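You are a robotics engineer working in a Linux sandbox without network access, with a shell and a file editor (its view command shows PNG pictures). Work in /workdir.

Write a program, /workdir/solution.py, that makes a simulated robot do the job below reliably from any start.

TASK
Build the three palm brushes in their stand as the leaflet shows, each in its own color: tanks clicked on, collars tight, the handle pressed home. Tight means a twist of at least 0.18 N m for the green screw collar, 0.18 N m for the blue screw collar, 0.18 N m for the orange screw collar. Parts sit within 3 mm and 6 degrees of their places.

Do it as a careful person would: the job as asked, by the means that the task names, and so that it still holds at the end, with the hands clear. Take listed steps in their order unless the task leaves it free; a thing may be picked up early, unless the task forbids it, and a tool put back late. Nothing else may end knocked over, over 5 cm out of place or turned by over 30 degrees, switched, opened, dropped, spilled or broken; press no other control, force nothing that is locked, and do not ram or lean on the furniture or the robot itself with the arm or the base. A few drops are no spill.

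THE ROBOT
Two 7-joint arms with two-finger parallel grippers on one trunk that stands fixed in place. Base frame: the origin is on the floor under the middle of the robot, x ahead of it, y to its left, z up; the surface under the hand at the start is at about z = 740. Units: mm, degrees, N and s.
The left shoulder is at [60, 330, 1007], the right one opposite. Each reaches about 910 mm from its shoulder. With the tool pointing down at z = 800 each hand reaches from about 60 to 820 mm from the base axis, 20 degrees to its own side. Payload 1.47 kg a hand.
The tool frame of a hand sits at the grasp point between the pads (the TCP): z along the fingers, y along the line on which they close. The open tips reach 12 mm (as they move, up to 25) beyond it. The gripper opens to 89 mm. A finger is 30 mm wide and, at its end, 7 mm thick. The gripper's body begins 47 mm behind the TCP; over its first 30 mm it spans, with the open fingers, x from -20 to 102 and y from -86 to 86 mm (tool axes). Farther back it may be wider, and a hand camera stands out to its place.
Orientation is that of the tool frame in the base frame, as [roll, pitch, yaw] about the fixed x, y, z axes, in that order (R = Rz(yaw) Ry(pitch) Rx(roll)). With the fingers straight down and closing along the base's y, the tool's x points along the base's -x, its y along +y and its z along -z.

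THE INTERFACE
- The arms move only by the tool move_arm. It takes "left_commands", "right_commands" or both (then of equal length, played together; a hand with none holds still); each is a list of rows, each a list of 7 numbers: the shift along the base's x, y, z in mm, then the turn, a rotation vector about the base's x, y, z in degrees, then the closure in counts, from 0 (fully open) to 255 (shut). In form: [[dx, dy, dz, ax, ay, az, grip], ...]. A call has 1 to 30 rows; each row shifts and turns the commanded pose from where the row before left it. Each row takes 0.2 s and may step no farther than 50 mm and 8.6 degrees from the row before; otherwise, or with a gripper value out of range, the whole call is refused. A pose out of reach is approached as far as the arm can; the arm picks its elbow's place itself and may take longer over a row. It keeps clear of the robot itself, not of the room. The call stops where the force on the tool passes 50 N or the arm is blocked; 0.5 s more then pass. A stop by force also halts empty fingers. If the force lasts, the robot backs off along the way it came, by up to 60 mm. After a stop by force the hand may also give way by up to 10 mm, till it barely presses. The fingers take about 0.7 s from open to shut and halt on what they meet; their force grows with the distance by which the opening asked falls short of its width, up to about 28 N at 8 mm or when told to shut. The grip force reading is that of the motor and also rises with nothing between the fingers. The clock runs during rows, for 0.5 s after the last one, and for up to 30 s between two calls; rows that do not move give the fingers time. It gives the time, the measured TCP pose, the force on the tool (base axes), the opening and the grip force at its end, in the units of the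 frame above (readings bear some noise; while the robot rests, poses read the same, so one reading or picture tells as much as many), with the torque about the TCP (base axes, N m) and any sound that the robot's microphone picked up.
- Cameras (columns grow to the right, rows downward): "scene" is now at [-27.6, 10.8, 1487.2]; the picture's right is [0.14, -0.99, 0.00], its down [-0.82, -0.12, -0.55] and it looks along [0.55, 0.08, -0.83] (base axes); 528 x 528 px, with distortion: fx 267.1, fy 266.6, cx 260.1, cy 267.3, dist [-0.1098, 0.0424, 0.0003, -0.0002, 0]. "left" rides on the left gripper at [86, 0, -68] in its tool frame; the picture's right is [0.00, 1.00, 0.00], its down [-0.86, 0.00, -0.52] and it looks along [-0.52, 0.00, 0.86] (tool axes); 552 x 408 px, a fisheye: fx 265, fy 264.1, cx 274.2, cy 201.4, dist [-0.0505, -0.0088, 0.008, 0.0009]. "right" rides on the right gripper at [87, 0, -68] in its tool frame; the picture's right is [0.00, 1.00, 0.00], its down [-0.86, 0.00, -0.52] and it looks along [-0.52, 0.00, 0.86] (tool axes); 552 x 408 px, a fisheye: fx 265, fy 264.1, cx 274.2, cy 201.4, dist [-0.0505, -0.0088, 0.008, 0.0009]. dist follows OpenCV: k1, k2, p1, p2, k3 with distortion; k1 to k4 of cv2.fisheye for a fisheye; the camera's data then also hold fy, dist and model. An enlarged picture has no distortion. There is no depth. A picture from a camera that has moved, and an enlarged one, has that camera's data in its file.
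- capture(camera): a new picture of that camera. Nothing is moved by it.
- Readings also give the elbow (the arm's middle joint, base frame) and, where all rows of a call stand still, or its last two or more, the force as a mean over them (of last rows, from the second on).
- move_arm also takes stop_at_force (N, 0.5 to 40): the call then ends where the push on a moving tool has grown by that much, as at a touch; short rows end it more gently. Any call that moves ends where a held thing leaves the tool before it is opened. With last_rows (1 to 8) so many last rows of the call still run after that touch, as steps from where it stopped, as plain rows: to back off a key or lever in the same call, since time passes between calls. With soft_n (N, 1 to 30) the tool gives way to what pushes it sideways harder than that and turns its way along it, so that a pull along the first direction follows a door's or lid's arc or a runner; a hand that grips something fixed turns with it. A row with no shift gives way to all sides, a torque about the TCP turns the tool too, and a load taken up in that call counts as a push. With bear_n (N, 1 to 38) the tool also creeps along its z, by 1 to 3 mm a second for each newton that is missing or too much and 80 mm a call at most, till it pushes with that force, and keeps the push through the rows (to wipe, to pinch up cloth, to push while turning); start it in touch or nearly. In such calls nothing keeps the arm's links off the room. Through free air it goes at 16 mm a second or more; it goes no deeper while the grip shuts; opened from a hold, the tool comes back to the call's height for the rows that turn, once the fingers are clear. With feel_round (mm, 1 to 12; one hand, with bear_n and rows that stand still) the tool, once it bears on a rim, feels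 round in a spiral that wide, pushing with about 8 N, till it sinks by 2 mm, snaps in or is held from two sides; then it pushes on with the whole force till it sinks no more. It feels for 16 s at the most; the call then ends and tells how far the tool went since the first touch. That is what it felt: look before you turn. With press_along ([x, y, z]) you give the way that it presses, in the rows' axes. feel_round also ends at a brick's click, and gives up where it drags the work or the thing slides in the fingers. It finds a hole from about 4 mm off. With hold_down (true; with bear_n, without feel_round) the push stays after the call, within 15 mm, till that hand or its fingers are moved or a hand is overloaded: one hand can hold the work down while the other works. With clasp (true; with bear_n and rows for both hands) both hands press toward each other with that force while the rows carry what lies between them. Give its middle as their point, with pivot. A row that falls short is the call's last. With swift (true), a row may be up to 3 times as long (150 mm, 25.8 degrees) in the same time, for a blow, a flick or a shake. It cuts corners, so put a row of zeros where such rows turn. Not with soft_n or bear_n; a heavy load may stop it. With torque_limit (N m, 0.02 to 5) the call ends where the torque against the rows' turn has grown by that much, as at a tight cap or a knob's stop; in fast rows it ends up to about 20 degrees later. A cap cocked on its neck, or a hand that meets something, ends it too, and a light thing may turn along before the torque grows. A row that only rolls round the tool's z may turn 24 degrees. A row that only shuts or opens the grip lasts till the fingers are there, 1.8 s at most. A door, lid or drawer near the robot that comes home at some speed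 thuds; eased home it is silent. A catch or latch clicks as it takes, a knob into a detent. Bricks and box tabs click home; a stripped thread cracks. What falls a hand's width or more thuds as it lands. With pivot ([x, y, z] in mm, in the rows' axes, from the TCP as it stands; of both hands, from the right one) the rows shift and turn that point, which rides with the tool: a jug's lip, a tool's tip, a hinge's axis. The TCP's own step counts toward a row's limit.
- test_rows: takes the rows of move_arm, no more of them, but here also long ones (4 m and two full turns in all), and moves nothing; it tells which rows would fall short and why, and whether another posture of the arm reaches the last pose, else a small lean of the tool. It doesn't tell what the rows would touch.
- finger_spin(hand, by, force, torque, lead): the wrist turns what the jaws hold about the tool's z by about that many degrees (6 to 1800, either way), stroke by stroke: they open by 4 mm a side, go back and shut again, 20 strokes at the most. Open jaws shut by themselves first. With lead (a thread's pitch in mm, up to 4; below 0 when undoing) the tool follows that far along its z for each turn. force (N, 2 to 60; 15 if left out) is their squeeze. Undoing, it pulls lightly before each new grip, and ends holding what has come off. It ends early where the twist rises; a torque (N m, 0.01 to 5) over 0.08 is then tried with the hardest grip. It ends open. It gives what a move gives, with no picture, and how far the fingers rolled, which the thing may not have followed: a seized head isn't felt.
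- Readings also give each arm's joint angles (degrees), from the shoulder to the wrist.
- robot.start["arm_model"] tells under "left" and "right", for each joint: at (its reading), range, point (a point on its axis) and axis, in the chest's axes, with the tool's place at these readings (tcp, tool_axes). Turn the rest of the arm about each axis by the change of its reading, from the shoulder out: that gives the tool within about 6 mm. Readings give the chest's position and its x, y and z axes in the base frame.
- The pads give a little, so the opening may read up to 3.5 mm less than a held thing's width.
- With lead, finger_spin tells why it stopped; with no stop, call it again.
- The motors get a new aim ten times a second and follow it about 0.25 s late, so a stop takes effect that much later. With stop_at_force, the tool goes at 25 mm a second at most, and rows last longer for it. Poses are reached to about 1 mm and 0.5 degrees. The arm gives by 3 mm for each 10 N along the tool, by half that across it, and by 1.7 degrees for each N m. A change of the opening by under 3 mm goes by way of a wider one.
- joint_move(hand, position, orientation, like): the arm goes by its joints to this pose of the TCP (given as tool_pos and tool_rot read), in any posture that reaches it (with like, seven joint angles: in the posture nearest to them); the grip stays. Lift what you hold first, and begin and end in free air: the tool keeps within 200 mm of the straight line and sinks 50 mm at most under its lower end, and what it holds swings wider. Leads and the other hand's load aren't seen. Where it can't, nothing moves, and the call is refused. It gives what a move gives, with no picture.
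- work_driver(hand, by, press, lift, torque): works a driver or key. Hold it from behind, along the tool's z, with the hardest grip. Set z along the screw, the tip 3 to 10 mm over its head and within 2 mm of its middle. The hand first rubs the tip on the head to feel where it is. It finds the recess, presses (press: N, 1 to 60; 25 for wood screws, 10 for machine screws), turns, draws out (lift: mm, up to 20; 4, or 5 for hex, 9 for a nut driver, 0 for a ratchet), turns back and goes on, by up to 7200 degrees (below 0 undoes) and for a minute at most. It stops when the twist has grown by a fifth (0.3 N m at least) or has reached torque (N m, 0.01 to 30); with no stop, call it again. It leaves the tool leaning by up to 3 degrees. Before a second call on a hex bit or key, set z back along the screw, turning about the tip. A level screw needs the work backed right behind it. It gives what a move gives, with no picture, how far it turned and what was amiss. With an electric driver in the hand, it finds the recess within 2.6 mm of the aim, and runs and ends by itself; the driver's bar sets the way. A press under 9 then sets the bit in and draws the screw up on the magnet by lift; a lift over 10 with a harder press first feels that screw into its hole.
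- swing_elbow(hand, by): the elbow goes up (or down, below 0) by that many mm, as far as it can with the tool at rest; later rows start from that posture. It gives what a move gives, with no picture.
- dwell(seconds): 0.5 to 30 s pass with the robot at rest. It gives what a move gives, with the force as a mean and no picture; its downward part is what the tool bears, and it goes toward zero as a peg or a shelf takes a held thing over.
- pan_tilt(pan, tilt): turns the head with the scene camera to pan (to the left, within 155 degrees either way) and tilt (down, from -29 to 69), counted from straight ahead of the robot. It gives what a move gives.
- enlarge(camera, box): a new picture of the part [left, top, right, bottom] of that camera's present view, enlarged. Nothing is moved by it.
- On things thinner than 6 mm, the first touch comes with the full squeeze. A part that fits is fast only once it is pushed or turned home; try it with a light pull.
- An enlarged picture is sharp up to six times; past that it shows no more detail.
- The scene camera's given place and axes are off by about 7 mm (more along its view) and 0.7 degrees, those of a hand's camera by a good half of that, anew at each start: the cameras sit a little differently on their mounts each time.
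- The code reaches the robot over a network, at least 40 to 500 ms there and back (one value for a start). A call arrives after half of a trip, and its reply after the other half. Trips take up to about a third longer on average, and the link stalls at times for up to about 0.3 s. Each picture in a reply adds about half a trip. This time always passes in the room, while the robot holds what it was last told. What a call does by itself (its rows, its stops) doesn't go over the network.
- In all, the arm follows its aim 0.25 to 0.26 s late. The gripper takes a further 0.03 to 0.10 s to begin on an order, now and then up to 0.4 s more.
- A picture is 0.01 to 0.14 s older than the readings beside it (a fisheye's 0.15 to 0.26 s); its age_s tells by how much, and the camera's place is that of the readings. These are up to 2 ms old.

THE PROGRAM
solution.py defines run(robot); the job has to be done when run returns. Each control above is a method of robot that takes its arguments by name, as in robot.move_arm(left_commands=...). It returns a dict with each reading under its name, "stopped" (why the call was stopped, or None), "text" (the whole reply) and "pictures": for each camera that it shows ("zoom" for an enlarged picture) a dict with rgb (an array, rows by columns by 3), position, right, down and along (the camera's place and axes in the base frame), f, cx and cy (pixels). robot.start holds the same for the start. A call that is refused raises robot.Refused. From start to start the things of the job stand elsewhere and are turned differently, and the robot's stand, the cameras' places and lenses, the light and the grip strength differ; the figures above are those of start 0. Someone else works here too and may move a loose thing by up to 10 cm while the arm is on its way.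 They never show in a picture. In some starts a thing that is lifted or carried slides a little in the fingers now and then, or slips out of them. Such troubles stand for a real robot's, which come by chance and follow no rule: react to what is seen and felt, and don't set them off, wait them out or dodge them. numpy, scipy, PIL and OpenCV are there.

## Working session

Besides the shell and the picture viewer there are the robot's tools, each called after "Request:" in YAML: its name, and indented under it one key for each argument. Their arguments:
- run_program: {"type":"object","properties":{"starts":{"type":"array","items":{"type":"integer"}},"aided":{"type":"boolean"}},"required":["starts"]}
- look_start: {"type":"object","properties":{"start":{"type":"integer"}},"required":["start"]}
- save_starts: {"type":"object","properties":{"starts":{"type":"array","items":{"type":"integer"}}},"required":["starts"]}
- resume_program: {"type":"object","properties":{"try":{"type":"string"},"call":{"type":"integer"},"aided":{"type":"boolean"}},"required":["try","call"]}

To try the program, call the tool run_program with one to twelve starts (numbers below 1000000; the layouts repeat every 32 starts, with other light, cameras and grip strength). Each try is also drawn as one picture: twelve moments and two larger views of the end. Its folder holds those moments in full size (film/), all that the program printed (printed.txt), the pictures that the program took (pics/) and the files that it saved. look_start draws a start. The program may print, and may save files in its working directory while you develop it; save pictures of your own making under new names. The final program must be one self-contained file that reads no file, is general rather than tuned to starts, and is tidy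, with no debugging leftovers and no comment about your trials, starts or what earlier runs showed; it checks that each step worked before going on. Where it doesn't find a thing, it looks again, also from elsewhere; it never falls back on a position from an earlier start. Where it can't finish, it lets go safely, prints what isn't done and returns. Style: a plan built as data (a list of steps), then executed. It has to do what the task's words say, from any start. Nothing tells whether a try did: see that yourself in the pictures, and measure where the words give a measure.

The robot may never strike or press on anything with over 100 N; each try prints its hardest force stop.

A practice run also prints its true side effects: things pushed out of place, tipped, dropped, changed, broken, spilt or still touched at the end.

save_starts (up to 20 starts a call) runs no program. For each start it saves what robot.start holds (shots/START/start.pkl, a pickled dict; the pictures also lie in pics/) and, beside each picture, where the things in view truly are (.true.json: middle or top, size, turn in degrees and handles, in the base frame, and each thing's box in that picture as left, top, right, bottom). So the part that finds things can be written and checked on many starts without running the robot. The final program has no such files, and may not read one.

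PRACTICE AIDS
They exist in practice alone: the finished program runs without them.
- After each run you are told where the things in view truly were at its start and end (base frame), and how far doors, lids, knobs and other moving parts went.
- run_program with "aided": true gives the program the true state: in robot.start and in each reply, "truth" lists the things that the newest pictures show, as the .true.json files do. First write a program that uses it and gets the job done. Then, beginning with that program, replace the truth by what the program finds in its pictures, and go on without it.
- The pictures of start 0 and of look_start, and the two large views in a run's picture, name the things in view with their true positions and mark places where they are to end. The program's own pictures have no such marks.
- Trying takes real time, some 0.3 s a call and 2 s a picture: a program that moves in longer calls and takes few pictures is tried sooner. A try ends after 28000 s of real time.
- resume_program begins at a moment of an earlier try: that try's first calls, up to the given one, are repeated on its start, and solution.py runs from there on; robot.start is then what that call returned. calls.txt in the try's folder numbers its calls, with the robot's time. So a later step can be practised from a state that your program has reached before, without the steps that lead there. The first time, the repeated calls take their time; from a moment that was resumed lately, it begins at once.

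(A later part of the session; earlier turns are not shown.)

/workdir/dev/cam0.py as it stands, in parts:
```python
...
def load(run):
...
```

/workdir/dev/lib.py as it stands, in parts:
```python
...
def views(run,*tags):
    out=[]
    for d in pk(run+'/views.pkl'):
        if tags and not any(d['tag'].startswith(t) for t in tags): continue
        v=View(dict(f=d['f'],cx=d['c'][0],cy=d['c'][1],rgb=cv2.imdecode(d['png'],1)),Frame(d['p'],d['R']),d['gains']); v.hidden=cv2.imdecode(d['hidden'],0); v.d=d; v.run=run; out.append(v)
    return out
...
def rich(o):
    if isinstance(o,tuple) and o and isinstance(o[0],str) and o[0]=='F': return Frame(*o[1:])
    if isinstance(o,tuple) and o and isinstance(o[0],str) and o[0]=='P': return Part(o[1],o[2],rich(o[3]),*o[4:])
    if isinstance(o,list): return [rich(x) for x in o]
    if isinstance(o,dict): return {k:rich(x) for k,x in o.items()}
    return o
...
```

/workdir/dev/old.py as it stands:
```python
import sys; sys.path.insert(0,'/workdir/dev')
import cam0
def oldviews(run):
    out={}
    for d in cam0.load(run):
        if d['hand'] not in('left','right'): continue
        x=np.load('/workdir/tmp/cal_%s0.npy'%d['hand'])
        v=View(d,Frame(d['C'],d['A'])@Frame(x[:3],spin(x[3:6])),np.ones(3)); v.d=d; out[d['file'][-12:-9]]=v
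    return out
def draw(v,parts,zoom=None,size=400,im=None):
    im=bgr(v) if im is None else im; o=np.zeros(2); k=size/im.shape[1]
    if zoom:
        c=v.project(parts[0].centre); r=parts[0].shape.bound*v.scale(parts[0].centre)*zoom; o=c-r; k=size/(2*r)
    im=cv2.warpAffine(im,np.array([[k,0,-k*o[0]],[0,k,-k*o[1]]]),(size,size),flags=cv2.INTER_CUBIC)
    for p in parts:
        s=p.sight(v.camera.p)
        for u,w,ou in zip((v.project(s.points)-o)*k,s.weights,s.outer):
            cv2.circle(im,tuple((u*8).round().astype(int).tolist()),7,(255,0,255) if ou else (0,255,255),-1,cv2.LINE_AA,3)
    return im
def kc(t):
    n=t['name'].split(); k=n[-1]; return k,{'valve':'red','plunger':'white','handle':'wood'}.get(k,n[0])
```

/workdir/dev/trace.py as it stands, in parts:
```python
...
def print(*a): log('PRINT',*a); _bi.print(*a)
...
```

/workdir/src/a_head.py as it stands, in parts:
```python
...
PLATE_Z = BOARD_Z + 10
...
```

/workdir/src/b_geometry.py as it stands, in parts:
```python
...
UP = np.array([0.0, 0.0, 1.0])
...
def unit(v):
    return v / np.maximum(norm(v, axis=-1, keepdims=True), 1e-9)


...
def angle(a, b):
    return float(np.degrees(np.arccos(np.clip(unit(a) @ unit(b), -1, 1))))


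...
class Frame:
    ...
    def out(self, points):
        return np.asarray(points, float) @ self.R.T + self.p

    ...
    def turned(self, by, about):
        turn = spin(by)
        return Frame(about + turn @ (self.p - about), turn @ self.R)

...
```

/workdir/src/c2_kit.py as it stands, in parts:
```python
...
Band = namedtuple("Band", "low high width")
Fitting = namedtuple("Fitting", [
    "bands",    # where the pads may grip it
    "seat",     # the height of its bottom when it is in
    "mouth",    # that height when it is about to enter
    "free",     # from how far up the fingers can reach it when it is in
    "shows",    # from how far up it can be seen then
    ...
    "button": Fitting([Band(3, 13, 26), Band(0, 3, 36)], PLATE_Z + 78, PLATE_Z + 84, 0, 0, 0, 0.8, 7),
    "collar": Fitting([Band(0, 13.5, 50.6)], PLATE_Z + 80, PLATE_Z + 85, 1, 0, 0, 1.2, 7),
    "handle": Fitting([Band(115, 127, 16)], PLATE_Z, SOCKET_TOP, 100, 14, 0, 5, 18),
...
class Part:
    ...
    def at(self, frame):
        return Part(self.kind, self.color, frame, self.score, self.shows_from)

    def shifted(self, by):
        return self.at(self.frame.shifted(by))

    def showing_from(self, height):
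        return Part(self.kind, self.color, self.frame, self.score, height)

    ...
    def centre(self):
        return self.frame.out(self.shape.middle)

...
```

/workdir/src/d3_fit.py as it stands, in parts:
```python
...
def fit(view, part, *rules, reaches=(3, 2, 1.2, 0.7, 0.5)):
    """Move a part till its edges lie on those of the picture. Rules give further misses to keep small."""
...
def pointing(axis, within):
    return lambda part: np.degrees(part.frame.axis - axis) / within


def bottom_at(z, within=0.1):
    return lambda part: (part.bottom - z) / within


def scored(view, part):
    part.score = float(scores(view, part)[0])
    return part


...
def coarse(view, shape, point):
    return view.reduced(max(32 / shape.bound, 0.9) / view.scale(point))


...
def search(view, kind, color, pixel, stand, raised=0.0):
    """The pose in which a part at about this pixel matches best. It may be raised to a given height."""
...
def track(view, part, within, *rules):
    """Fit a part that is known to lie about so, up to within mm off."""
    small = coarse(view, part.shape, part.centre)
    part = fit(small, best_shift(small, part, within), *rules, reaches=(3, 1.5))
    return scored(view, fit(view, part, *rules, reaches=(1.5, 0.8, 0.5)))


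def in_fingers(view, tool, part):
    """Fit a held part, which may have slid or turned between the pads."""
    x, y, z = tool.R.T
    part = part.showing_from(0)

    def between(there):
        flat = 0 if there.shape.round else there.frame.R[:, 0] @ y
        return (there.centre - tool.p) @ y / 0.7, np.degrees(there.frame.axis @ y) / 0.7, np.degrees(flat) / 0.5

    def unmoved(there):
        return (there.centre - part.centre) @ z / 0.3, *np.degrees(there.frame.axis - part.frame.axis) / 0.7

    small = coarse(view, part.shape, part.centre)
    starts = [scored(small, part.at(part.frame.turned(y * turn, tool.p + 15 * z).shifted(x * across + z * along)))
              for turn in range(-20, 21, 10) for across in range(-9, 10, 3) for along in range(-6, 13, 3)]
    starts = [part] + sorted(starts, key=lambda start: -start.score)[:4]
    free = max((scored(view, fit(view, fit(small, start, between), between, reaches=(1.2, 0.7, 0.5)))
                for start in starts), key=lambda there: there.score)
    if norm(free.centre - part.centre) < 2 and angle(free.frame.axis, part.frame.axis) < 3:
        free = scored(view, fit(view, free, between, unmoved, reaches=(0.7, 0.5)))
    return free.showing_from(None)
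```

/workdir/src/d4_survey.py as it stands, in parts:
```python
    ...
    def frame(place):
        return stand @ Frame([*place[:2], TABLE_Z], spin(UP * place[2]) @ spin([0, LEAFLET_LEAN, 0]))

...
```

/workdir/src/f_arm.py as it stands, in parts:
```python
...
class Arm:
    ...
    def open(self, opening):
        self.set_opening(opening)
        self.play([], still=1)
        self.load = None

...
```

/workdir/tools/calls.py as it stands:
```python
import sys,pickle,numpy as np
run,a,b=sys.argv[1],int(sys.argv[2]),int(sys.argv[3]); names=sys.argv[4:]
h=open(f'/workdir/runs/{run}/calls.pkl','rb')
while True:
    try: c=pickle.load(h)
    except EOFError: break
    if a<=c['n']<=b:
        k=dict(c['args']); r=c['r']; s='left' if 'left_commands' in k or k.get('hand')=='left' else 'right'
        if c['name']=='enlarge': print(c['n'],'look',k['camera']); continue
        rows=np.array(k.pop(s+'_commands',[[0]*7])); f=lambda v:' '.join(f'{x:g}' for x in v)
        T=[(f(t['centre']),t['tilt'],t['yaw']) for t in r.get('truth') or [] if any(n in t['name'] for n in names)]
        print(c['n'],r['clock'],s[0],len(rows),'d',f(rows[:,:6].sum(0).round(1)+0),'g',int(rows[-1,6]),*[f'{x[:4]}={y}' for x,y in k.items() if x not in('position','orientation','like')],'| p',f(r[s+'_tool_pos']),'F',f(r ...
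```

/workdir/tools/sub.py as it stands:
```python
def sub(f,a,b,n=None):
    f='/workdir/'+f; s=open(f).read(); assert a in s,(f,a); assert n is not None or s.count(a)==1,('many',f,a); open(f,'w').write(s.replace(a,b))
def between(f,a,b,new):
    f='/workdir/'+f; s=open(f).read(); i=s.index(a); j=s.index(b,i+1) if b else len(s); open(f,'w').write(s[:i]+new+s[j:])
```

View /workdir/tmp/m.png

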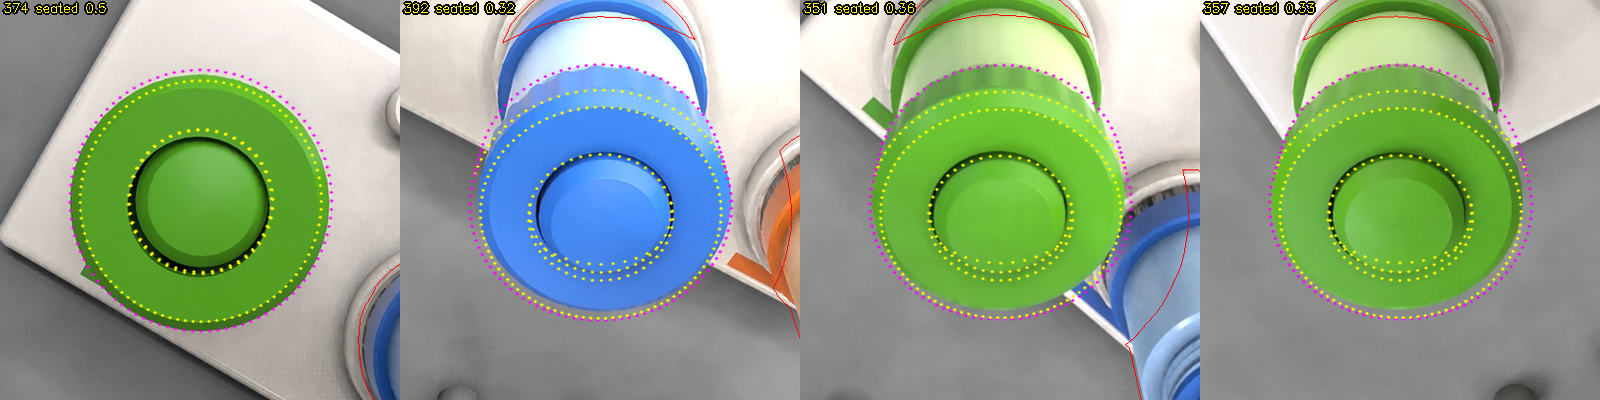

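```bash
cd /workdir && tail -40 runs/009_start0/out.txt | cut -c1-220; echo; head -60 runs/013_start0/out.txt | cut -c1-220; sed -n 185,200p runs/009_start0/calls.txt | cut -c1-200
```

```text
9 pre 250.5 [678.3, -128.1, 775.9] [179.7, 0.1, 0.0] F [0.0, 0.4, -0.2] T [-0.04, 0.01, 0.0] w 64.2 0.0 []
10 grip 251.9 [678.3, -127.9, 776.1] [179.7, 0.1, 0.0] F [0.3, -0.3, 0.0] T [0.03, 0.01, -0.01] w 50.6 27.7 []
     green screw collar [680.0, -127.0, 861.0] -55.0 28
     green screw collar [602.0, -171.0, 773.0] -51.0 1
15 set 257.9 [591.3, -171.6, 779.4] [-180.0, -29.3, 0.3] F [-0.5, -0.2, 1.9] T [-0.03, 0.01, -0.05] w 50.6 28.1 ["stopped in row 6 (right hand): force; the commanded pose now lies on the row's line, as far along as the t
     green screw collar [601.0, -171.0, 765.0] -51.0 1
     green screw collar [601.0, -172.0, 760.0] -51.0 0
25 grip 269.1 [600.6, -172.5, 778.3] [179.7, 0.4, -0.1] F [0.0, -0.2, -0.9] T [0.01, 0.02, -0.02] w 50.8 27.7 []
     green screw collar [559.0, 132.0, 911.0] 39.0 1
28  273.9 [558.7, 131.2, 929.0] [-180.0, -0.3, 89.7] F [-0.4, 0.0, 0.2] T [0.0, 0.0, -0.02] w 50.8 27.9 []
32 down 280.5 [557.4, 131.5, 868.0] [179.8, 0.0, 89.6] F [-0.4, 0.1, 0.4] T [-0.01, -0.01, 0.01] w 50.8 27.7 ["stopped in row 16 (right hand): force; the commanded pose now lies on the row's line, as far along as the too
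     green brush head [558.0, 132.0, 780.0] 95.0 0
     green push button [559.0, 131.0, 849.0] 86.0 0
     green soap tank [558.0, 132.0, 816.0] 0.0 0
     green screw collar [557.0, 132.0, 850.0] 39.0 0
33 spin 343.7 [556.9, 130.5, 865.8] [-179.1, 0.5, -91.0] F [-0.3, 0.1, -0.1] T [0.03, 0.02, 0.01] w 74.8 0.0 ['fingers rolled: 1080.0', 'strokes: 7']
     green brush head [558.0, 130.0, 780.0] 30.0 0
     green push button [558.0, 130.0, 849.0] 20.0 0
     green soap tank [558.0, 130.0, 816.0] -65.0 0
     green screw collar [558.0, 130.0, 842.0] 40.0 0

5 grip 351.0 [557.9, 131.3, 858.7] [-179.8, 0.0, 149.7] F [-0.5, 0.1, -0.2] T [0.04, 0.01, -0.01] w 50.5 27.7 []
6 turn 353.0 [558.1, 131.6, 857.9] [179.9, -0.3, 70.1] F [0.2, -0.7, 4.3] T [-0.11, 0.04, 0.01] w 50.5 27.9 []
[(841.0, -40.0, 0), (816.0, -67.0, 0)]
7 turn 354.3 [558.5, 131.7, 857.3] [-179.7, -0.1, -10.0] F [-0.3, -1.0, 4.5] T [-0.11, 0.04, 0.02] w 50.5 27.1 []
[(841.0, -121.0, 0), (816.0, -69.0, 0)]
8 turn 355.7 [557.9, 131.0, 856.6] [-179.7, 0.2, -90.1] F [-0.4, -0.9, 3.8] T [-0.11, 0.04, 0.0] w 50.5 27.4 []
[(840.0, 159.0, 0), (816.0, -70.0, 0)]
13 grip 362.8 [558.3, 131.2, 857.4] [-180.0, 0.3, 150.1] F [-0.2, -0.6, -0.6] T [0.01, 0.0, 0.01] w 50.8 27.9 []
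14 turn 364.8 [558.4, 131.5, 856.6] [-179.8, 0.1, 70.2] F [-1.2, -2.5, 4.0] T [-0.05, 0.05, 0.04] w 50.8 27.7 []
[(839.0, 79.0, 0), (816.0, -71.0, 0)]
15 turn 366.1 [558.5, 131.8, 856.1] [-179.9, 0.4, -9.7] F [-0.6, -0.4, 3.2] T [-0.07, -0.01, 0.03] w 50.8 27.7 []
[(839.0, -1.0, 1), (816.0, -72.0, 0)]
16 turn 367.6 [559.0, 132.0, 855.4] [-179.6, 0.4, -90.0] F [0.5, -0.9, 5.0] T [-0.08, 0.06, 0.06] w 50.8 27.9 []
[(838.0, -81.0, 0), (816.0, -111.0, 0)]
22 grip 376.2 [557.4, 131.5, 855.4] [179.8, 0.0, 149.8] F [0.9, 0.1, 2.6] T [0.01, -0.01, -0.01] w 50.9 27.3 []
23 turn 378.1 [558.5, 131.5, 855.5] [179.7, -0.3, 69.8] F [0.0, -1.7, 4.2] T [-0.08, 0.01, 0.03] w 50.9 27.0 []
[(838.0, -161.0, 0), (816.0, 169.0, 0)]
29 grip 385.2 [558.0, 130.6, 854.2] [179.9, -0.1, 150.1] F [-0.5, -0.5, -0.3] T [0.0, 0.01, 0.03] w 50.3 27.6 []
30 turn 4 388.9 [558.1, 131.7, 854.2] [179.6, -0.2, 119.9] F [1.4, -0.3, 3.9] T [-0.11, -0.02, 0.0] w 50.3 28.0 []
[(838.0, 169.0, 0), (816.0, 139.0, 0)]
31 turn 8 392.7 [558.9, 132.4, 854.1] [179.9, -0.5, 90.0] F [-0.6, -1.2, 6.8] T [-0.08, 0.05, 0.0] w 50.3 27.5 []
[(838.0, 139.0, 0), (816.0, 110.0, 0)]
32 turn 12 396.9 [558.9, 133.2, 854.0] [179.7, -0.7, 60.3] F [-1.5, -1.5, 11.9] T [-0.01, 0.1, 0.04] w 50.3 28.0 []
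[(838.0, 109.0, 0), (816.0, 83.0, 0)]
33 turn 16 401.4 [559.4, 133.4, 853.6] [179.8, -1.0, 30.2] F [-3.0, -2.8, 14.2] T [-0.05, 0.05, 0.03] w 50.3 27.5 []
[(838.0, 79.0, 1), (816.0, 54.0, 1)]
34  402.5 [559.6, 133.4, 853.6] [179.8, -1.1, 30.2] F [-2.3, -2.4, 14.9] T [-0.03, 0.02, 0.01] w 50.3 28.0 []
{'name': 'brush stand', 'centre': [570.0, 45.0, 764.0], 'size': [260.0, 108.0, 24.0], 'yaw': -90.0, 'tilt': 0, 'foot_top_z': [752.0, 776.0]}
{'name': 'brush parts board', 'centre': [520.0, 45.0, 758.0], 'size': [770.0, 310.0, 36.0], 'yaw': -90.0, 'tilt': 0, 'foot_top_z': [740.0, 776.0]}
185 269.1 s move_arm
186 270.5 s move_arm
187 270.6 s enlarge
188 273.9 s move_arm
189 274.9 s move_arm
190 275.8 s move_arm
191 276.8 s move_arm
192 280.5 s move_arm
193 343.7 s finger_spin
194 343.8 s enlarge
195 344.9 s dwell
```

```bash
cd /workdir && sed -n 88,112p runs/020_start39/out.txt | cut -c1-260; python3 - <<'E'
import pickle,numpy as np
def calls(run):
    h=open(f'runs/{run}/calls.pkl','rb'); out=[]
    while True:
        try: out.append(pickle.load(h))
        except EOFError: return out
C=calls('020_start39')
for c in C:
    if c['n'] in (342,343,344,345,364,365,366,367):
        r=c['r']; print(c['n'],c['name'],{k:(len(v) if 'comm' in k else v) for k,v in c['args'].items()}, r.get('left_tool_pos'),r.get('left_tool_rot'),r.get('left_joint angles'),r.get('left_elbow'),'R',r.get('right_tool_pos'),r.get('right_joint angles'),r.get('right_elbow'))
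        if c['n']==344: print(r['text'][:600]); print(np.array(c['args']['left_commands']).round(1))
C=calls('020_start0')
for c in C[-3:]:
    r=c['r']; print(c['n'],c['name'],{k:(len(v) if 'comm' in k else v) for k,v in c['args'].items()}, r.get('left_tool_pos'),r.get('left_tool_rot'),r.get('left_joint angles'),'R',r.get('right_tool_pos'),r.get('right_joint angles'))
print(C[-1]['r']['text'][:400]); print([np.array(v).round(1) for k,v in C[-1]['args'].items() if 'comm' in k])
E
```

```text
#323 632s/590  survey blue button 0.89 [250.5 -209.6 755.6] t24.4 (err -0.5 -0.6 0.6 t24)
#325 636s/594  examine left white plunger 0.87 [237.9 57.7 760.0] t0.0 (err -0.1 -0.3 0.0 t0) moved 0.24 0.01
#330 646s/603  grip left lean 0 skew 0 cost 16 w 17.6 f 24.8
#332 649s/609  held white plunger 0.55 [462.3 -91.1 886.3] t0.2 (err -0.7 -0.1 0.3 t0) slid [-0.5  0.4  0.1] [-0.3  0.1  0. ]
#340 679s/674  lower seat True [ 1.4 -0.7 -2.9] F [-2.   2.5  8.4] lean 0
#343 682s/680  seated True white plunger 0.90 [459.4 -91.9 826.0] t0.4 (err -0.6 0.1 0.0 t0) off [0.2 0.4 0. ]
#343 682s/680 STEP put in the button of the green brush cpu 117
#344 688s/687 PRINT put in the button of the green brush: the left hand did not arrive: it fell short
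#344 688s/687 STEP put in the button of the green brush cpu 117
#346 692s/696  examine right green button 0.88 [372.8 -263.3 761.0] t0.0 (err -0.2 -0.3 0.0 t0) moved 0.31 0.01
#351 702s/706  grip right lean 0 skew 0 cost 15 w 25.9 f 25.1
#353 706s/713  held green button 0.50 [461.0 79.6 884.0] t0.4 (err -0.0 -0.4 0.0 t0) slid [-0.7  0.2  0.1] [ 0.2  0.2 -0. ]
#360 717s/728  lower seat True [-0.3  0.6 -0.2] F [0.4 0.5 0.2] lean 0
#363 720s/734  seated True green button 0.86 [458.1 80.7 849.3] t1.2 (err 0.1 -0.3 0.3 t0) off [-0.   1.1  0.3]
#363 720s/734 STEP put in the button of the blue brush cpu 120
#365 730s/744    ! ['left hand out of reach, approached as far as the arm can: row 18 (row 18: the arm would meet the other arm; short by 17.0 mm and 0.0 degrees)']
#365 730s/744 PRINT put in the button of the blue brush: the left hand did not arrive: it fell short
#366 734s/747 STEP put in the button of the blue brush cpu 121
#367 739s/752    ! ['left hand out of reach, approached as far as the arm can: row 19 (row 19: the arm would meet the other arm; short by 35.0 mm and 0.0 degrees)']
#367 739s/752 PRINT put in the button of the blue brush: the left hand did not arrive: it fell short
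#368 743s/755 STEP put in the button of the blue brush cpu 121
#369 748s/762    ! ['left hand out of reach, approached as far as the arm can: row 18 (row 18: the arm would meet the other arm; short by 3.0 mm and 0.0 degrees)']
#369 748s/762 PRINT put in the button of the blue brush: the left hand did not arrive: it fell short
342 move_arm {'left_commands': 7} [461.4, -94.0, 925.3] [-180.0, 0.4, -44.2] [42.2, 24.2, 5.3, 91.8, -2.4, 64.4, 3.9] [182.5, 214.6, 1254.1] R [302.2, -518.2, 1030.7] [-15.1, -36.0, -17.5, 136.8, -10.3, 78.1, -17.3] [-70.9, -310.8, 1273.6]
343 enlarge {'camera': 'left', 'box': [215, 127, 334, 246]} None None None None R None None None
344 move_arm {'left_commands': 13, 'swift': True} [297.8, 522.2, 1023.9] [-179.7, -0.1, 11.0] [3.7, -42.0, -31.6, 137.5, -21.1, 80.5, -6.3] [-100.1, 364.2, 1253.4] R [302.3, -518.3, 1030.7] [-15.1, -36.0, -17.5, 136.8, -10.3, 78.1, -17.3] [-70.9, -310.8, 1273.6]
clock: 687.7
left_tool_pos: [297.8, 522.2, 1023.9]
left_tool_rot: [-179.7, -0.1, 11.0]
left_contact_force: [0.8, -0.3, -0.5]
left_ft_torque: [0.01, -0.02, 0.0]
left_gripper_width: 28.9
left_gripper_force: 0.2
left_joint angles: [3.7, -42.0, -31.6, 137.5, -21.1, 80.5, -6.3]
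left_elbow: [-100.1, 364.2, 1253.4]
right_tool_pos: [302.3, -518.3, 1030.7]
right_tool_rot: [-179.9, 0.0, -10.0]
right_contact_force: [0.2, -0.5, 0.1]
right_ft_torque: [0.01, -0.02, -0.01]
right_gripper_width: 28.7
right_gripper_force: 0.0
right_joint angles: [-15.1, -36.0, -17.5, 136.8, -10.3, 78.1, -17.3]
right_elbow: [-70
[[-1.25e+01  4.72e+01  7.70e+00 -0.00e+00 -1.00e-01  4.20e+00  1.74e+02]
 [-1.25e+01  4.72e+01  7.70e+00 -0.00e+00 -1.00e-01  4.20e+00  1.74e+02]
 [-1.25e+01  4.72e+01  7.70e+00 -0.00e+00 -0.00e+00  4.20e+00  1.74e+02]
 [-1.25e+01  4.72e+01  7.70e+00 -0.00e+00 -0.00e+00  4.20e+00  1.74e+02]
 [-1.25e+01  4.72e+01  7.70e+00 -0.00e+00 -0.00e+00  4.20e+00  1.74e+02]
 [-1.25e+01  4.72e+01  7.70e+00 -0.00e+00 -0.00e+00  4.20e+00  1.74e+02]
 [-1.25e+01  4.72e+01  7.70e+00 -0.00e+00 -0.00e+00  4.20e+00  1.74e+02]
 [-1.25e+01  4.72e+01  7.70e+00 -0.00e+00 -0.00e+00  4.20e+00  1.74e+02]
 [-1.25e+01  4.72e+01  7.70e+00 -0.00e+00 -0.00e+00  4.20e+00  1.74e+02]
 [-1.25e+01  4.72e+01  7.70e+00 -0.00e+00 -0.00e+00  4.20e+00  1.74e+02]
 [-1.25e+01  4.72e+01  7.70e+00 -0.00e+00 -0.00e+00  4.20e+00  1.74e+02]
 [-1.25e+01  4.72e+01  7.70e+00 -0.00e+00 -0.00e+00  4.20e+00  1.74e+02]
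 [-1.25e+01  4.72e+01  7.70e+00 -0.00e+00 -0.00e+00  4.20e+00  1.74e+02]]
345 move_arm {'right_commands': 14, 'swift': True} [297.8, 522.2, 1023.9] [-179.7, -0.1, 11.0] [3.7, -42.0, -31.6, 137.5, -21.1, 80.5, -6.3] [-100.1, 364.2, 1253.4] R [374.6, -264.0, 849.3] [7.6, -17.6, 4.3, 156.2, 2.4, 41.5, -20.2] [22.1, -331.7, 1301.9]
364 move_arm {'right_commands': 13, 'swift': True} [297.9, 521.9, 1023.9] [-179.7, -0.1, 11.0] [3.6, -42.0, -31.5, 137.5, -21.0, 80.5, -6.3] [-100.1, 364.2, 1253.4] R [301.0, -521.0, 1029.5] [-13.7, -36.1, -19.0, 136.8, -11.1, 78.1, -17.0] [-70.3, -316.6, 1275.3]
365 move_arm {'left_commands': 23, 'swift': True} [213.5, -211.3, 943.6] [-155.9, 5.5, -104.1] [47.3, 20.4, 40.8, 102.8, -42.2, 65.6, 0.2] [129.0, 205.0, 1269.4] R [300.9, -520.7, 1029.5] [-13.8, -36.2, -18.9, 136.9, -11.2, 78.1, -17.0] [-70.3, -316.6, 1275.3]
366 move_arm {'left_commands': 15, 'swift': True} [299.0, 523.3, 1031.8] [179.5, 0.2, 9.8] [2.2, -40.5, -30.6, 135.6, -19.1, 81.4, -9.2] [-97.6, 365.6, 1259.6] R [301.2, -520.7, 1029.2] [-13.7, -36.1, -18.9, 136.9, -11.2, 78.0, -17.0] [-70.3, -316.6, 1275.3]
367 move_arm {'left_commands': 23, 'swift': True} [216.6, -205.3, 920.6] [-156.2, 6.3, -105.5] [44.7, 21.8, 42.9, 105.5, -44.7, 63.4, 0.9] [137.3, 205.6, 1266.2] R [301.3, -520.3, 1029.2] [-13.7, -36.2, -18.9, 136.9, -11.1, 78.0, -16.9] [-70.3, -316.6, 1275.3]
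493 move_arm {'left_commands': 10, 'swift': True} [737.2, 633.0, 954.9] [180.0, -24.8, 24.6] [-9.6, 40.1, -21.2, 73.4, 18.6, 44.5, -9.1] R [300.3, -519.1, 1028.6] [-31.3, -34.5, -5.3, 137.6, -3.1, 76.6, -25.1]
494 enlarge {'camera': 'left', 'box': [144, 39, 401, 295]} None None None R None None
495 move_arm {'left_commands': 10, 'swift': True} [300.0, 514.3, 1032.9] [-179.9, 0.2, 10.2] [-6.4, -38.4, -23.2, 136.6, -14.5, 80.1, -12.1] R [300.6, -519.2, 1028.6] [-31.3, -34.4, -5.3, 137.6, -3.1, 76.6, -25.1]
clock: 793.5
left_tool_pos: [300.0, 514.3, 1032.9]
left_tool_rot: [-179.9, 0.2, 10.2]
left_contact_force: [-0.1, -0.2, 0.4]
left_ft_torque: [-0.02, -0.01, 0.0]
left_gripper_width: 88.3
left_gripper_force: 0.0
left_joint angles: [-6.4, -38.4, -23.2, 136.6, -14.5, 80.1, -12.1]
left_elbow: [-88.1, 332.9, 1266.4]
right_tool_pos: [300.6, -519.2, 1028.6]
right_tool_rot: [179.9, -0.1, -9.8]
right_contact
[array([[-43.5, -11.6,   7.7,  -0.5,   2.5,  -1.3,   2. ],
       [-43.5, -11.6,   7.7,  -0.6,   2.5,  -1.3,   2. ],
       [-43.5, -11.6,   7.7,  -0.6,   2.5,  -1.4,   2. ],
       [-43.5, -11.6,   7.7,  -0.7,   2.4,  -1.4,   2. ],
       [-43.5, -11.6,   7.7,  -0.7,   2.4,  -1.4,   2. ],
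       [-43.5, -11.6,   7.7,  -0.8,   2.4,  -1.4,   2. ],
       [-43.5, -11.6,   7.7,  -0.8,   2.4,  -1.4,   2. ],
       [-43.5, -11.6,   7.7,  -0.9,   2.3,  -1.4,   2. ],
       [-43.5, -11.6,   7.7,  -0.9,   2.3,  -1.4,   2. ],
       [-43.5, -11.6,   7.7,  -1. ,   2.3,  -1.4,   2. ]])]
```

```bash
cd /workdir
cat dev/lib.py tools/show.py; cat > dev/seatstat.py <<'E'
exec(open('/workdir/dev/lib.py').read())
import sys
from collections import defaultdict
S=defaultdict(list)
for run in sys.argv[1:]:
    for v in views(run,'seated'):
        seat=rich(v.d['part']) if hasattr(v,'d') else None
        print(vars(v).keys()); raise SystemExit
E
python3 dev/seatstat.py 020_start0
```

```text
import glob,pickle,sys,time
for _f in sorted(glob.glob('/workdir/src/*.py')): exec(compile(open(_f).read(),_f,'exec'))
np.set_printoptions(precision=1,suppress=True,linewidth=200)
def pk(f):
    out=[]
    with open(f,'rb') as h:
        while True:
            try: out.append(pickle.load(h))
            except EOFError: return out
def views(run,*tags):
    out=[]
    for d in pk(run+'/views.pkl'):
        if tags and not any(d['tag'].startswith(t) for t in tags): continue
        v=View(dict(f=d['f'],cx=d['c'][0],cy=d['c'][1],rgb=cv2.imdecode(d['png'],1)),Frame(d['p'],d['R']),d['gains']); v.hidden=cv2.imdecode(d['hidden'],0); v.d=d; v.run=run; out.append(v)
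    return out
def bgr(v): return np.ascontiguousarray(np.clip(v.raw*(v.gains/v.gains.min()),0,255).astype(np.uint8)[...,::-1])
def label(im,s,y=12):
    cv2.putText(im,s,(3,y),0,.42,(0,0,0),3); cv2.putText(im,s,(3,y),0,.42,(0,255,255),1); return im
def sheet(ims,cols,f='/workdir/tmp/m.png'):
    ims=list(ims); ims+=[np.zeros_like(ims[0])]*(-len(ims)%cols)
    cv2.imwrite(f,np.vstack([np.hstack(ims[i:i+cols]) for i in range(0,len(ims),cols)]))
exec(open('/workdir/dev/old.py').read())
def picview(f,gains=np.ones(3)):
    import json
    d=json.load(open(f[:-4]+'.json')); d['rgb']=cv2.imread(f)[...,::-1]; return View(d,Eye.given(d),gains)
def rich(o):
    if isinstance(o,tuple) and o and isinstance(o[0],str) and o[0]=='F': return Frame(*o[1:])
    if isinstance(o,tuple) and o and isinstance(o[0],str) and o[0]=='P': return Part(o[1],o[2],rich(o[3]),*o[4:])
    if isinstance(o,list): return [rich(x) for x in o]
    if isinstance(o,dict): return {k:rich(x) for k,x in o.items()}
    return o
def bench_of(v):
    b=Bench(None,None,None); vars(b).update(rich(v.d['bench'])); return b
# show.py run n1 n2 ... [-z zoom] : kept views with the found (or expected) part drawn
exec(open('/workdir/dev/lib.py').read())
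a=sys.argv[1:]; z=1.5; size=400
if '-z' in a: i=a.index('-z'); z=float(a[i+1]); del a[i:i+2]
if '-s' in a: i=a.index('-s'); size=int(a[i+1]); del a[i:i+2]
ims=[]
for x in a:
    if not x.isdigit(): V={v.d['n']:v for v in views('/workdir/runs/'+x)}; continue
    v=V[int(x)]; p=rich(v.d.get('found')) or rich(v.d.get('part')); im=bgr(v)
    cv2.drawContours(im,cv2.findContours(v.hidden,cv2.RETR_LIST,1)[0],-1,(0,0,255),1)
    ps=[p] if p else bench_of(v).loose if v.d['bench'] else []
    ims.append(label(draw(v,ps,z if p else None,size,im),f"{x} {v.d['tag']} {p and round(p.score,2)}"))
sheet(ims,min(len(ims),1600//size))Traceback (most recent call last):
  File "/workdir/dev/seatstat.py", line 6, in <module>
    for v in views(run,'seated'):
             ~~~~~^^^^^^^^^^^^^^
  File "<string>", line 12, in views
  File "<string>", line 6, in pk
FileNotFoundError: [Errno 2] No such file or directory: '020_start0/views.pkl'
```

```bash
cd /workdir && python3 tools/show.py 020_start0 310 328 343 345 275 253 383 364 && grep -h " held" runs/020_*/out.txt | awk '{print $5}' | sort | uniq -c
```

```text
     11 button
      4 collar
     12 head
      2 in
     14 plunger
     12 tank
     15 valve
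```

View /workdir/tmp/m.png

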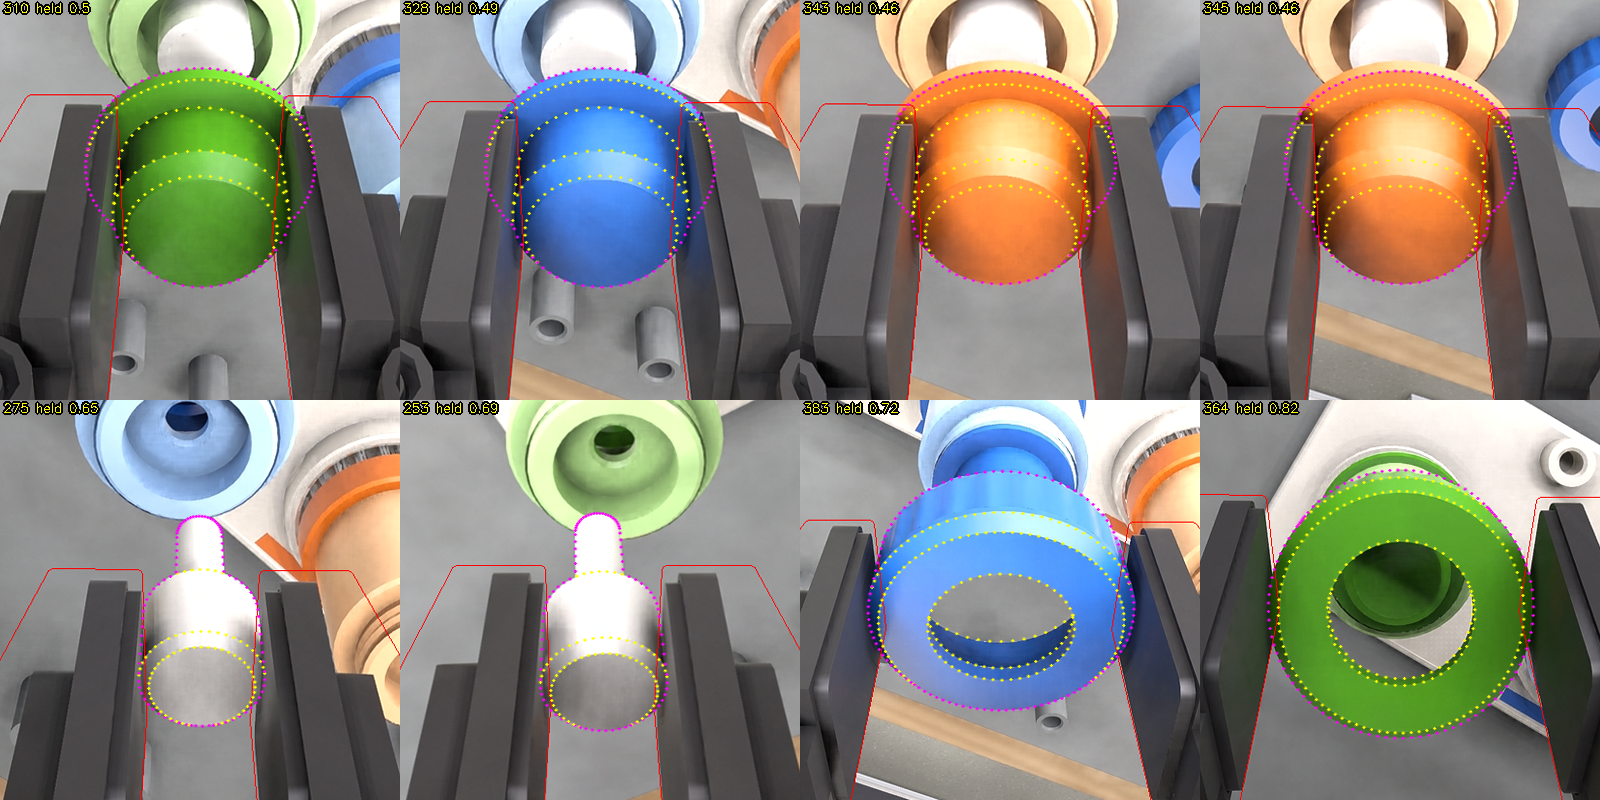

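```bash
cd /workdir && python3 - <<'E'
exec(open('tools/sub.py').read())
sub('src/c2_kit.py','"collar": Fitting([Band(0, 13.5, 50.6)], PLATE_Z + 80, PLATE_Z + 85, 1, 0, 0, 1.2, 7)','"collar": Fitting([Band(0, 13.5, 50.6)], PLATE_Z + 73, PLATE_Z + 83, 1, 0, 0, 1.2, 7)')
sub('src/d3_fit.py','''                for start in starts), key=lambda there: there.score)
    if norm''','''                for start in starts), key=likelihood)
    if norm''')
sub('src/d3_fit.py','''    small = coarse(view, part.shape, part.centre)
    starts = [scored''','''    def likelihood(there):
        nearer = abs((there.centre - part.centre) @ unit(view.camera.p - part.centre))
        return there.score - 0.01 * nearer - 0.003 * angle(there.frame.axis, part.frame.axis)

    small = coarse(view, part.shape, part.centre)
    starts = [scored''')
E
cat > dev/seatstat.py <<'E'
exec(open('/workdir/dev/lib.py').read())
from collections import defaultdict
S=defaultdict(list)
def tr(v,p):
    T=[t for t in v.d['truth'] or [] if kc(t)==(p.kind,p.color)]
    t=min(T,key=lambda t:norm(p.centre-t['centre']),default=None)
    return t if t and norm(p.centre-t['centre'])<15 else None
for run in sys.argv[1:]:
    for v in views('/workdir/runs/'+run,'seated','held'):
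        seat=rich(v.d['part'])
        if v.d['tag']=='seated':
            seat=seat.shifted(UP*(seat.fitting.seat-seat.bottom)) if seat.kind=='collar' and seat.bottom>840 else seat
            p=track(v,seat.showing_from(seat.fitting.shows),4,pointing(UP,1.5),bottom_at(seat.bottom))
            q=scored(v,fit(v,p,pointing(UP,6),bottom_at(seat.bottom,5),reaches=(2,1.2,.7,.5)))
            t=tr(v,seat)
            row=[p.score*10,q.score*10,q.centre[2]-seat.centre[2],q.tilt]
            S['seated',seat.kind].append(row)
            if seat.kind=='collar' or p.score<.6: print(run,v.d['n'],seat,np.array(row),t and (t['centre'],t['tilt']))
        else:
            tool=rich(v.d['tool']); p=in_fingers(v,tool,seat); t=tr(v,p)
            if t:
                e=(p.centre-t['centre'])@tool.R; S['held',p.kind].append([p.score*10,*e,*(p.centre-t['centre'])])
                if norm(e)>1.5: print(run,v.d['n'],p,e,p.score)
for k in sorted(S):
    a=np.array(S[k]); print(k,len(a),'mean',a.mean(0),'min',a.min(0),'max',a.max(0))
E
python3 dev/seatstat.py 020_start0 020_start4 020_start15 020_start39
```

```text
020_start0 295 white plunger [-2.   0.1  3. ] 0.5935550928115845
020_start0 343 orange button [-3.1 -0.   2.2] 0.4572802484035492
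020_start0 345 orange button [-3.4  0.6  2.3] 0.45918503403663635
020_start0 364 green collar [-0.1  0.4 -1.5] 0.8226885199546814
020_start0 374 green collar [7.4 9.4 4.4 6.5] ([560.0, 131.0, 847.0], 6)
020_start0 392 blue collar [7.4 7.2 0.6 0.1] ([559.0, 45.0, 843.0], 0)
020_start4 128 red valve [-1.3 -0.2  1. ] 0.7731299996376038
020_start4 138 red valve [-1.   0.7  1.4] 0.7578299045562744
020_start4 157 red valve [-1.5  0.3  0.9] 0.7747301459312439
020_start4 294 green button [ 0.7  0.7 -1.3] 0.5909491777420044
020_start4 357 green collar [7.3 7.3 0.  0.2] ([559.0, 181.0, 843.0], 0)
020_start15 351 green collar [7.1 7.1 0.1 0.1] ([559.0, 80.0, 843.0], 0)
020_start39 287 white plunger [ 0.9 -0.3 -2.3] 0.4189380705356598
('held', 'button') 11 mean [ 5.  -0.8  0.3  0.3 -0.7 -0.8 -0.3] min [ 4.6 -3.4 -0.  -1.3 -2.8 -2.3 -2.2] max [ 5.9  0.7  0.8  2.3  0.2 -0.2  1.4]
('held', 'collar') 4 mean [ 7.5 -0.4  0.2 -0.3 -0.7 -0.4  0.2] min [ 7.1 -0.8 -0.5 -1.5 -0.9 -0.8 -0.3] max [ 8.2 -0.1  0.9  0.3 -0.4 -0.   1.2]
('held', 'head') 12 mean [ 7.  -0.2  0.1  0.1 -0.3 -0.1 -0.1] min [ 6.2 -0.6 -0.4 -0.7 -0.7 -0.7 -0.7] max [7.4 0.3 0.7 0.7 0.3 0.5 0.7]
('held', 'plunger') 14 mean [ 6.2 -0.5  0.3  0.1 -0.4 -0.2 -0.1] min [ 4.2 -2.  -0.3 -2.3 -1.  -0.9 -3.4] max [8.2 0.9 0.7 3.  0.7 1.1 2. ]
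('held', 'tank') 8 mean [ 6.8  0.3  0.3 -0.1  0.2 -0.4  0.2] min [ 5.9 -0.3 -0.3 -0.9 -0.3 -1.  -0.4] max [7.2 0.9 0.5 0.5 0.7 0.2 0.6]
('held', 'valve') 15 mean [ 6.9 -0.8  0.1  0.3 -0.8  0.1 -0.3] min [ 5.7 -1.5 -0.5 -0.2 -1.4 -1.1 -1.4] max [ 7.7 -0.1  0.7  1.4 -0.1  0.6  0.2]
('seated', 'button') 10 mean [8.5 8.5 0.4 1.4] min [ 8.3  8.3 -0.3  0.9] max [8.8 8.7 1.5 1.8]
('seated', 'collar') 4 mean [7.3 7.8 1.3 1.7] min [7.1 7.1 0.  0.1] max [7.4 9.4 4.4 6.5]
('seated', 'head') 12 mean [ 8.7  8.7 -0.1  0.3] min [ 8.4  8.3 -0.6  0.1] max [9.  9.  0.2 0.5]
('seated', 'plunger') 12 mean [8.8 8.8 1.2 0.8] min [7.1 7.3 0.5 0.1] max [9.4 9.4 2.  7.8]
('seated', 'tank') 12 mean [8.  8.  0.2 0.7] min [ 7.5  7.4 -0.6  0.5] max [8.5 8.5 0.8 0.9]
('seated', 'valve') 12 mean [9.2 9.2 0.4 0.9] min [ 8.6  8.6 -0.5  0.5] max [9.5 9.5 1.3 1.3]
```

```bash
cd /workdir && grep " held [a-z]* [a-z]* [01]" runs/020_*/out.txt runs/019_*/out.txt | python3 -c "
import sys,re
for l in sys.stdin:
    m=re.search(r'slid \[(.*?)\] \[(.*?)\]',l); s=[float(x) for x in m[1].split()]; a=[float(x) for x in m[2].split()]
    if max(map(abs,s))>1.2 or max(map(abs,a))>2.5: print(l.strip()[5:200])
"; grep -h "PRINT\|leaves\|left the" runs/019_*/out.txt runs/020_*/out.txt | cut -c1-200 | grep -v collar; python3 tools/calls.py 020_start0 267 275 plunger | cut -c1-220
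```

```text
020_start0/out.txt:#233 390s/382  held orange tank 0.64 [556.8 -39.1 848.8] t3.6 slid [-0.8  0.3  0.3] [0.  3.3 0. ]
020_start0/out.txt:#275 456s/434  held white plunger 0.65 [557.3 39.4 884.3] t0.4 (err -0.7 -0.6 0.3 t1) slid [-0.6  0.2  2.4] [-0.1  0.   0. ]
020_start0/out.txt:#343 564s/557  held orange button 0.46 [555.3 -43.5 876.8] t7.0 (err -2.7 -1.5 -2.2 t3) slid [-4.5 -0.3  3.2] [-0.   6.9 -0. ]
020_start15/out.txt:#231 395s/373  held white plunger 0.63 [557.9 78.3 884.8] t2.9 (err -0.1 -0.7 -0.2 t1) slid [0.3 0.  0.1] [0.3 3.  0. ]
020_start39/out.txt:#209 414s/369  held red valve 0.59 [459.8 -91.2 837.1] t1.1 (err -1.2 -0.2 -0.9 t0) slid [-1.3  0.6  1.4] [ 0.4  1.  -0. ]
020_start39/out.txt:#287 561s/508  held white plunger 0.42 [458.0 80.1 887.0] t2.7 (err -1.0 1.1 2.0 t1) slid [ 1.5 -0.3 -2.4] [ 0.5 -3.2 -0.1]
020_start39/out.txt:#289 564s/512  held white plunger 0.46 [460.7 76.4 883.0] t3.9 (err 0.7 -0.6 0.0 t4) slid [-1.8  0.2  2.5] [ 0.6  3.5 -0.1]
019_start15/out.txt:#118 254s/255  held red valve 0.70 [558.3 81.9 834.1] t0.4 (err -0.7 0.9 0.1 t1) slid [-1.3 -0.2  0.2] [-0.4  0.1 -0. ]
#117 202s/195 PRINT put in the head of the green brush: the green head does not go in
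#185 290s/268 PRINT put in the head of the green brush: the green head does not go in
#243 368s/343 PRINT put in the head of the green brush: the green head does not go in
#83 171s/178 PRINT put in the head of the orange brush: the orange head is not where it was
#165 315s/307 PRINT put in the valve of the green brush: the red valve does not go in
#233 412s/397 PRINT put in the valve of the green brush: the red valve does not go in
#290 496s/467 PRINT put in the valve of the green brush: the red valve does not go in
#344 688s/687 PRINT put in the button of the green brush: the left hand did not arrive: it fell short
#365 730s/744 PRINT put in the button of the blue brush: the left hand did not arrive: it fell short
#367 739s/752 PRINT put in the button of the blue brush: the left hand did not arrive: it fell short
#369 748s/762 PRINT put in the button of the blue brush: the left hand did not arrive: it fell short
267 look right
268 443.9 r 1 d 0.3 -0.5 0 0 0 0 g 144 | p 436.9 -245.6 873.4 F -0.4 -0.5 0.1 T -0.01 w 38.6  ('434 -307 772', 0, 177.0) ('437 -243 772', 0, 21.0) ('559 130 826', 0, -41.0)
269 447.5 r 15 d 0 0 -65 0 0 0 g 144 stop=5 | p 437 -246.8 809.7 F 0.1 -0.6 1 T 0.01 w 38.6  ('434 -307 772', 0, 177.0) ('437 -243 772', 0, 21.0) ('559 130 826', 0, -41.0)
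270 448.4 r 2 d -0.1 2.6 -1.5 0 0 0 g 144 | p 437.3 -244.7 807.6 F -0.7 0.7 -0.5 T -0.01 w 38.6  ('434 -307 772', 0, 177.0) ('437 -243 772', 0, 21.0) ('559 130 826', 0, -41.0)
271 449.4 r 2 d -0.4 1.1 0.1 0 0 0 g 144 | p 436.6 -243.5 807.8 F 0.7 -0.5 0.3 T -0.03 w 38.6  ('434 -307 772', 0, 177.0) ('437 -243 772', 0, 21.0) ('559 130 826', 0, -41.0)
272 450.4 r 1 d 0 0 0 0 0 0 g 255 | p 436.6 -243.6 807.7 F 0.2 0.3 0.3 T -0.02 w 17.4  ('434 -307 772', 0, 177.0) ('437 -243 772', 1, 21.0) ('559 130 826', 0, -41.0)
273 452.3 r 3 d 0 0 28 0 0 0 g 255 | p 436.9 -242.7 835.1 F 0.4 -0.4 0.4 T 0.0 w 17.4  ('434 -307 772', 0, 177.0) ('437 -242 800', 1, 21.0) ('559 130 826', 0, -41.0)
274 456.2 r 13 d 122 284.4 85.4 -0.3 0.1 -30.1 g 255 swif=True | p 557.5 40.2 922.5 F 0 0 0.2 T 0.02 w 17.4  ('434 -307 772', 0, 177.0) ('558 40 884', 1, -11.0) ('559 130 826', 0, -41.0)
275 look right
```

```bash
cd /workdir && python3 - <<'E'
exec(open('tools/sub.py').read())
between('src/d3_fit.py','def in_fingers',None,'''def in_fingers(view, tool, part):
    """Fit a held part, which may have slid or turned between the pads."""
    x, y, z = tool.R.T
    part, small = part.showing_from(0), coarse(view, part.shape, part.centre)

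    def between(there):
        flat = 0 if there.shape.round else there.frame.R[:, 0] @ y
        return (there.centre - tool.p) @ y / 0.7, np.degrees(there.frame.axis @ y) / 0.7, np.degrees(flat) / 0.5

    def unmoved(way):
        return lambda there: ((there.centre - part.centre) @ unit(way) / 0.12,
                              *np.degrees(there.frame.axis - part.frame.axis) / 0.7)

    def fitted(start, *rules):
        rough = fit(small, start, between, *rules)
        return scored(view, fit(view, rough, between, *rules, reaches=(1.2, 0.7, 0.5)))

    found = fitted(part, unmoved(view.camera.p - part.centre))
    if norm(found.centre - part.centre) > 1.2:      # then it has most likely slid straight down
        found = fitted(found, unmoved(np.cross(y, UP)))
    starts = [scored(small, part.at(part.frame.turned(y * turn, tool.p + 15 * z).shifted(x * across + z * along)))
              for turn in range(-20, 21, 10) for across in range(-9, 10, 3) for along in range(-6, 13, 3)]
    starts.sort(key=lambda start: -start.score)
    free = max(map(fitted, [found] + starts[:4]), key=lambda there: there.score)
    return (free if free.score > found.score + 0.06 else found).showing_from(None)
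''')
E
cat tools/sub.py; tail -5 src/d3_fit.py; python3 dev/seatstat.py 020_start0 020_start4 020_start15 020_start39 | grep -v seated
```

```text
def sub(f,a,b,n=None):
    f='/workdir/'+f; s=open(f).read(); assert a in s,(f,a); assert n is not None or s.count(a)==1,('many',f,a); open(f,'w').write(s.replace(a,b))
def between(f,a,b,new):
    f='/workdir/'+f; s=open(f).read(); i=s.index(a); j=s.index(b,i+1) if b else len(s); open(f,'w').write(s[:i]+new+s[j:])
    starts = [scored(small, part.at(part.frame.turned(y * turn, tool.p + 15 * z).shifted(x * across + z * along)))
              for turn in range(-20, 21, 10) for across in range(-9, 10, 3) for along in range(-6, 13, 3)]
    starts.sort(key=lambda start: -start.score)
    free = max(map(fitted, [found] + starts[:4]), key=lambda there: there.score)
    return (free if free.score > found.score + 0.06 else found).showing_from(None)
020_start0 343 orange button [ 0.8  0.1 -1.4] 0.5041669011116028
020_start0 345 orange button [-3.4  0.6  2.3] 0.45630019903182983
020_start0 364 green collar [-0.1  0.4 -1.5] 0.8102302551269531
020_start0 374 green collar [7.4 9.4 4.4 6.5] ([560.0, 131.0, 847.0], 6)
020_start0 392 blue collar [7.4 7.2 0.6 0.1] ([559.0, 45.0, 843.0], 0)
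020_start4 118 red valve [-1.9  0.3  1.2] 0.7735082507133484
020_start4 138 red valve [-1.1  0.7  1.5] 0.7530534267425537
020_start4 294 green button [ 0.9  0.7 -1.4] 0.5743663311004639
020_start4 357 green collar [7.3 7.3 0.  0.2] ([559.0, 181.0, 843.0], 0)
020_start15 351 green collar [7.1 7.1 0.1 0.1] ([559.0, 80.0, 843.0], 0)
('held', 'button') 11 mean [ 5.  -0.3  0.3 -0.2 -0.3 -0.5  0.2] min [ 4.6 -3.4  0.1 -1.4 -2.9 -2.4 -1.9] max [5.7 0.9 0.8 2.3 0.8 0.3 1.6]
('held', 'collar') 4 mean [ 7.4 -0.2  0.2 -0.5 -0.5 -0.3  0.4] min [ 7.  -0.6 -0.4 -1.5 -0.7 -0.8 -0.1] max [ 8.1 -0.1  0.9  0.1 -0.3  0.1  1.3]
('held', 'head') 12 mean [ 7.  -0.2  0.1  0.1 -0.3 -0.1 -0.1] min [ 6.2 -0.6 -0.4 -0.6 -0.6 -0.6 -0.6] max [7.5 0.3 0.7 0.6 0.3 0.5 0.6]
('held', 'plunger') 14 mean [ 6.3 -0.4  0.3 -0.1 -0.2 -0.3  0.1] min [ 4.6 -1.  -0.2 -0.6 -0.9 -0.9 -0.3] max [8.2 0.5 0.6 0.3 0.7 0.2 0.7]
('held', 'tank') 8 mean [ 6.7  0.1  0.2  0.   0.  -0.3 -0. ] min [ 5.8 -0.5 -0.3 -0.8 -0.6 -0.8 -0.7] max [7.3 0.8 0.5 0.7 0.5 0.2 0.6]
('held', 'valve') 15 mean [ 6.9 -0.6  0.1  0.2 -0.6  0.1 -0.2] min [ 5.6 -1.9 -0.5 -0.6 -1.9 -0.8 -1.5] max [7.7 0.1 0.7 1.5 0.2 0.5 0.6]
```

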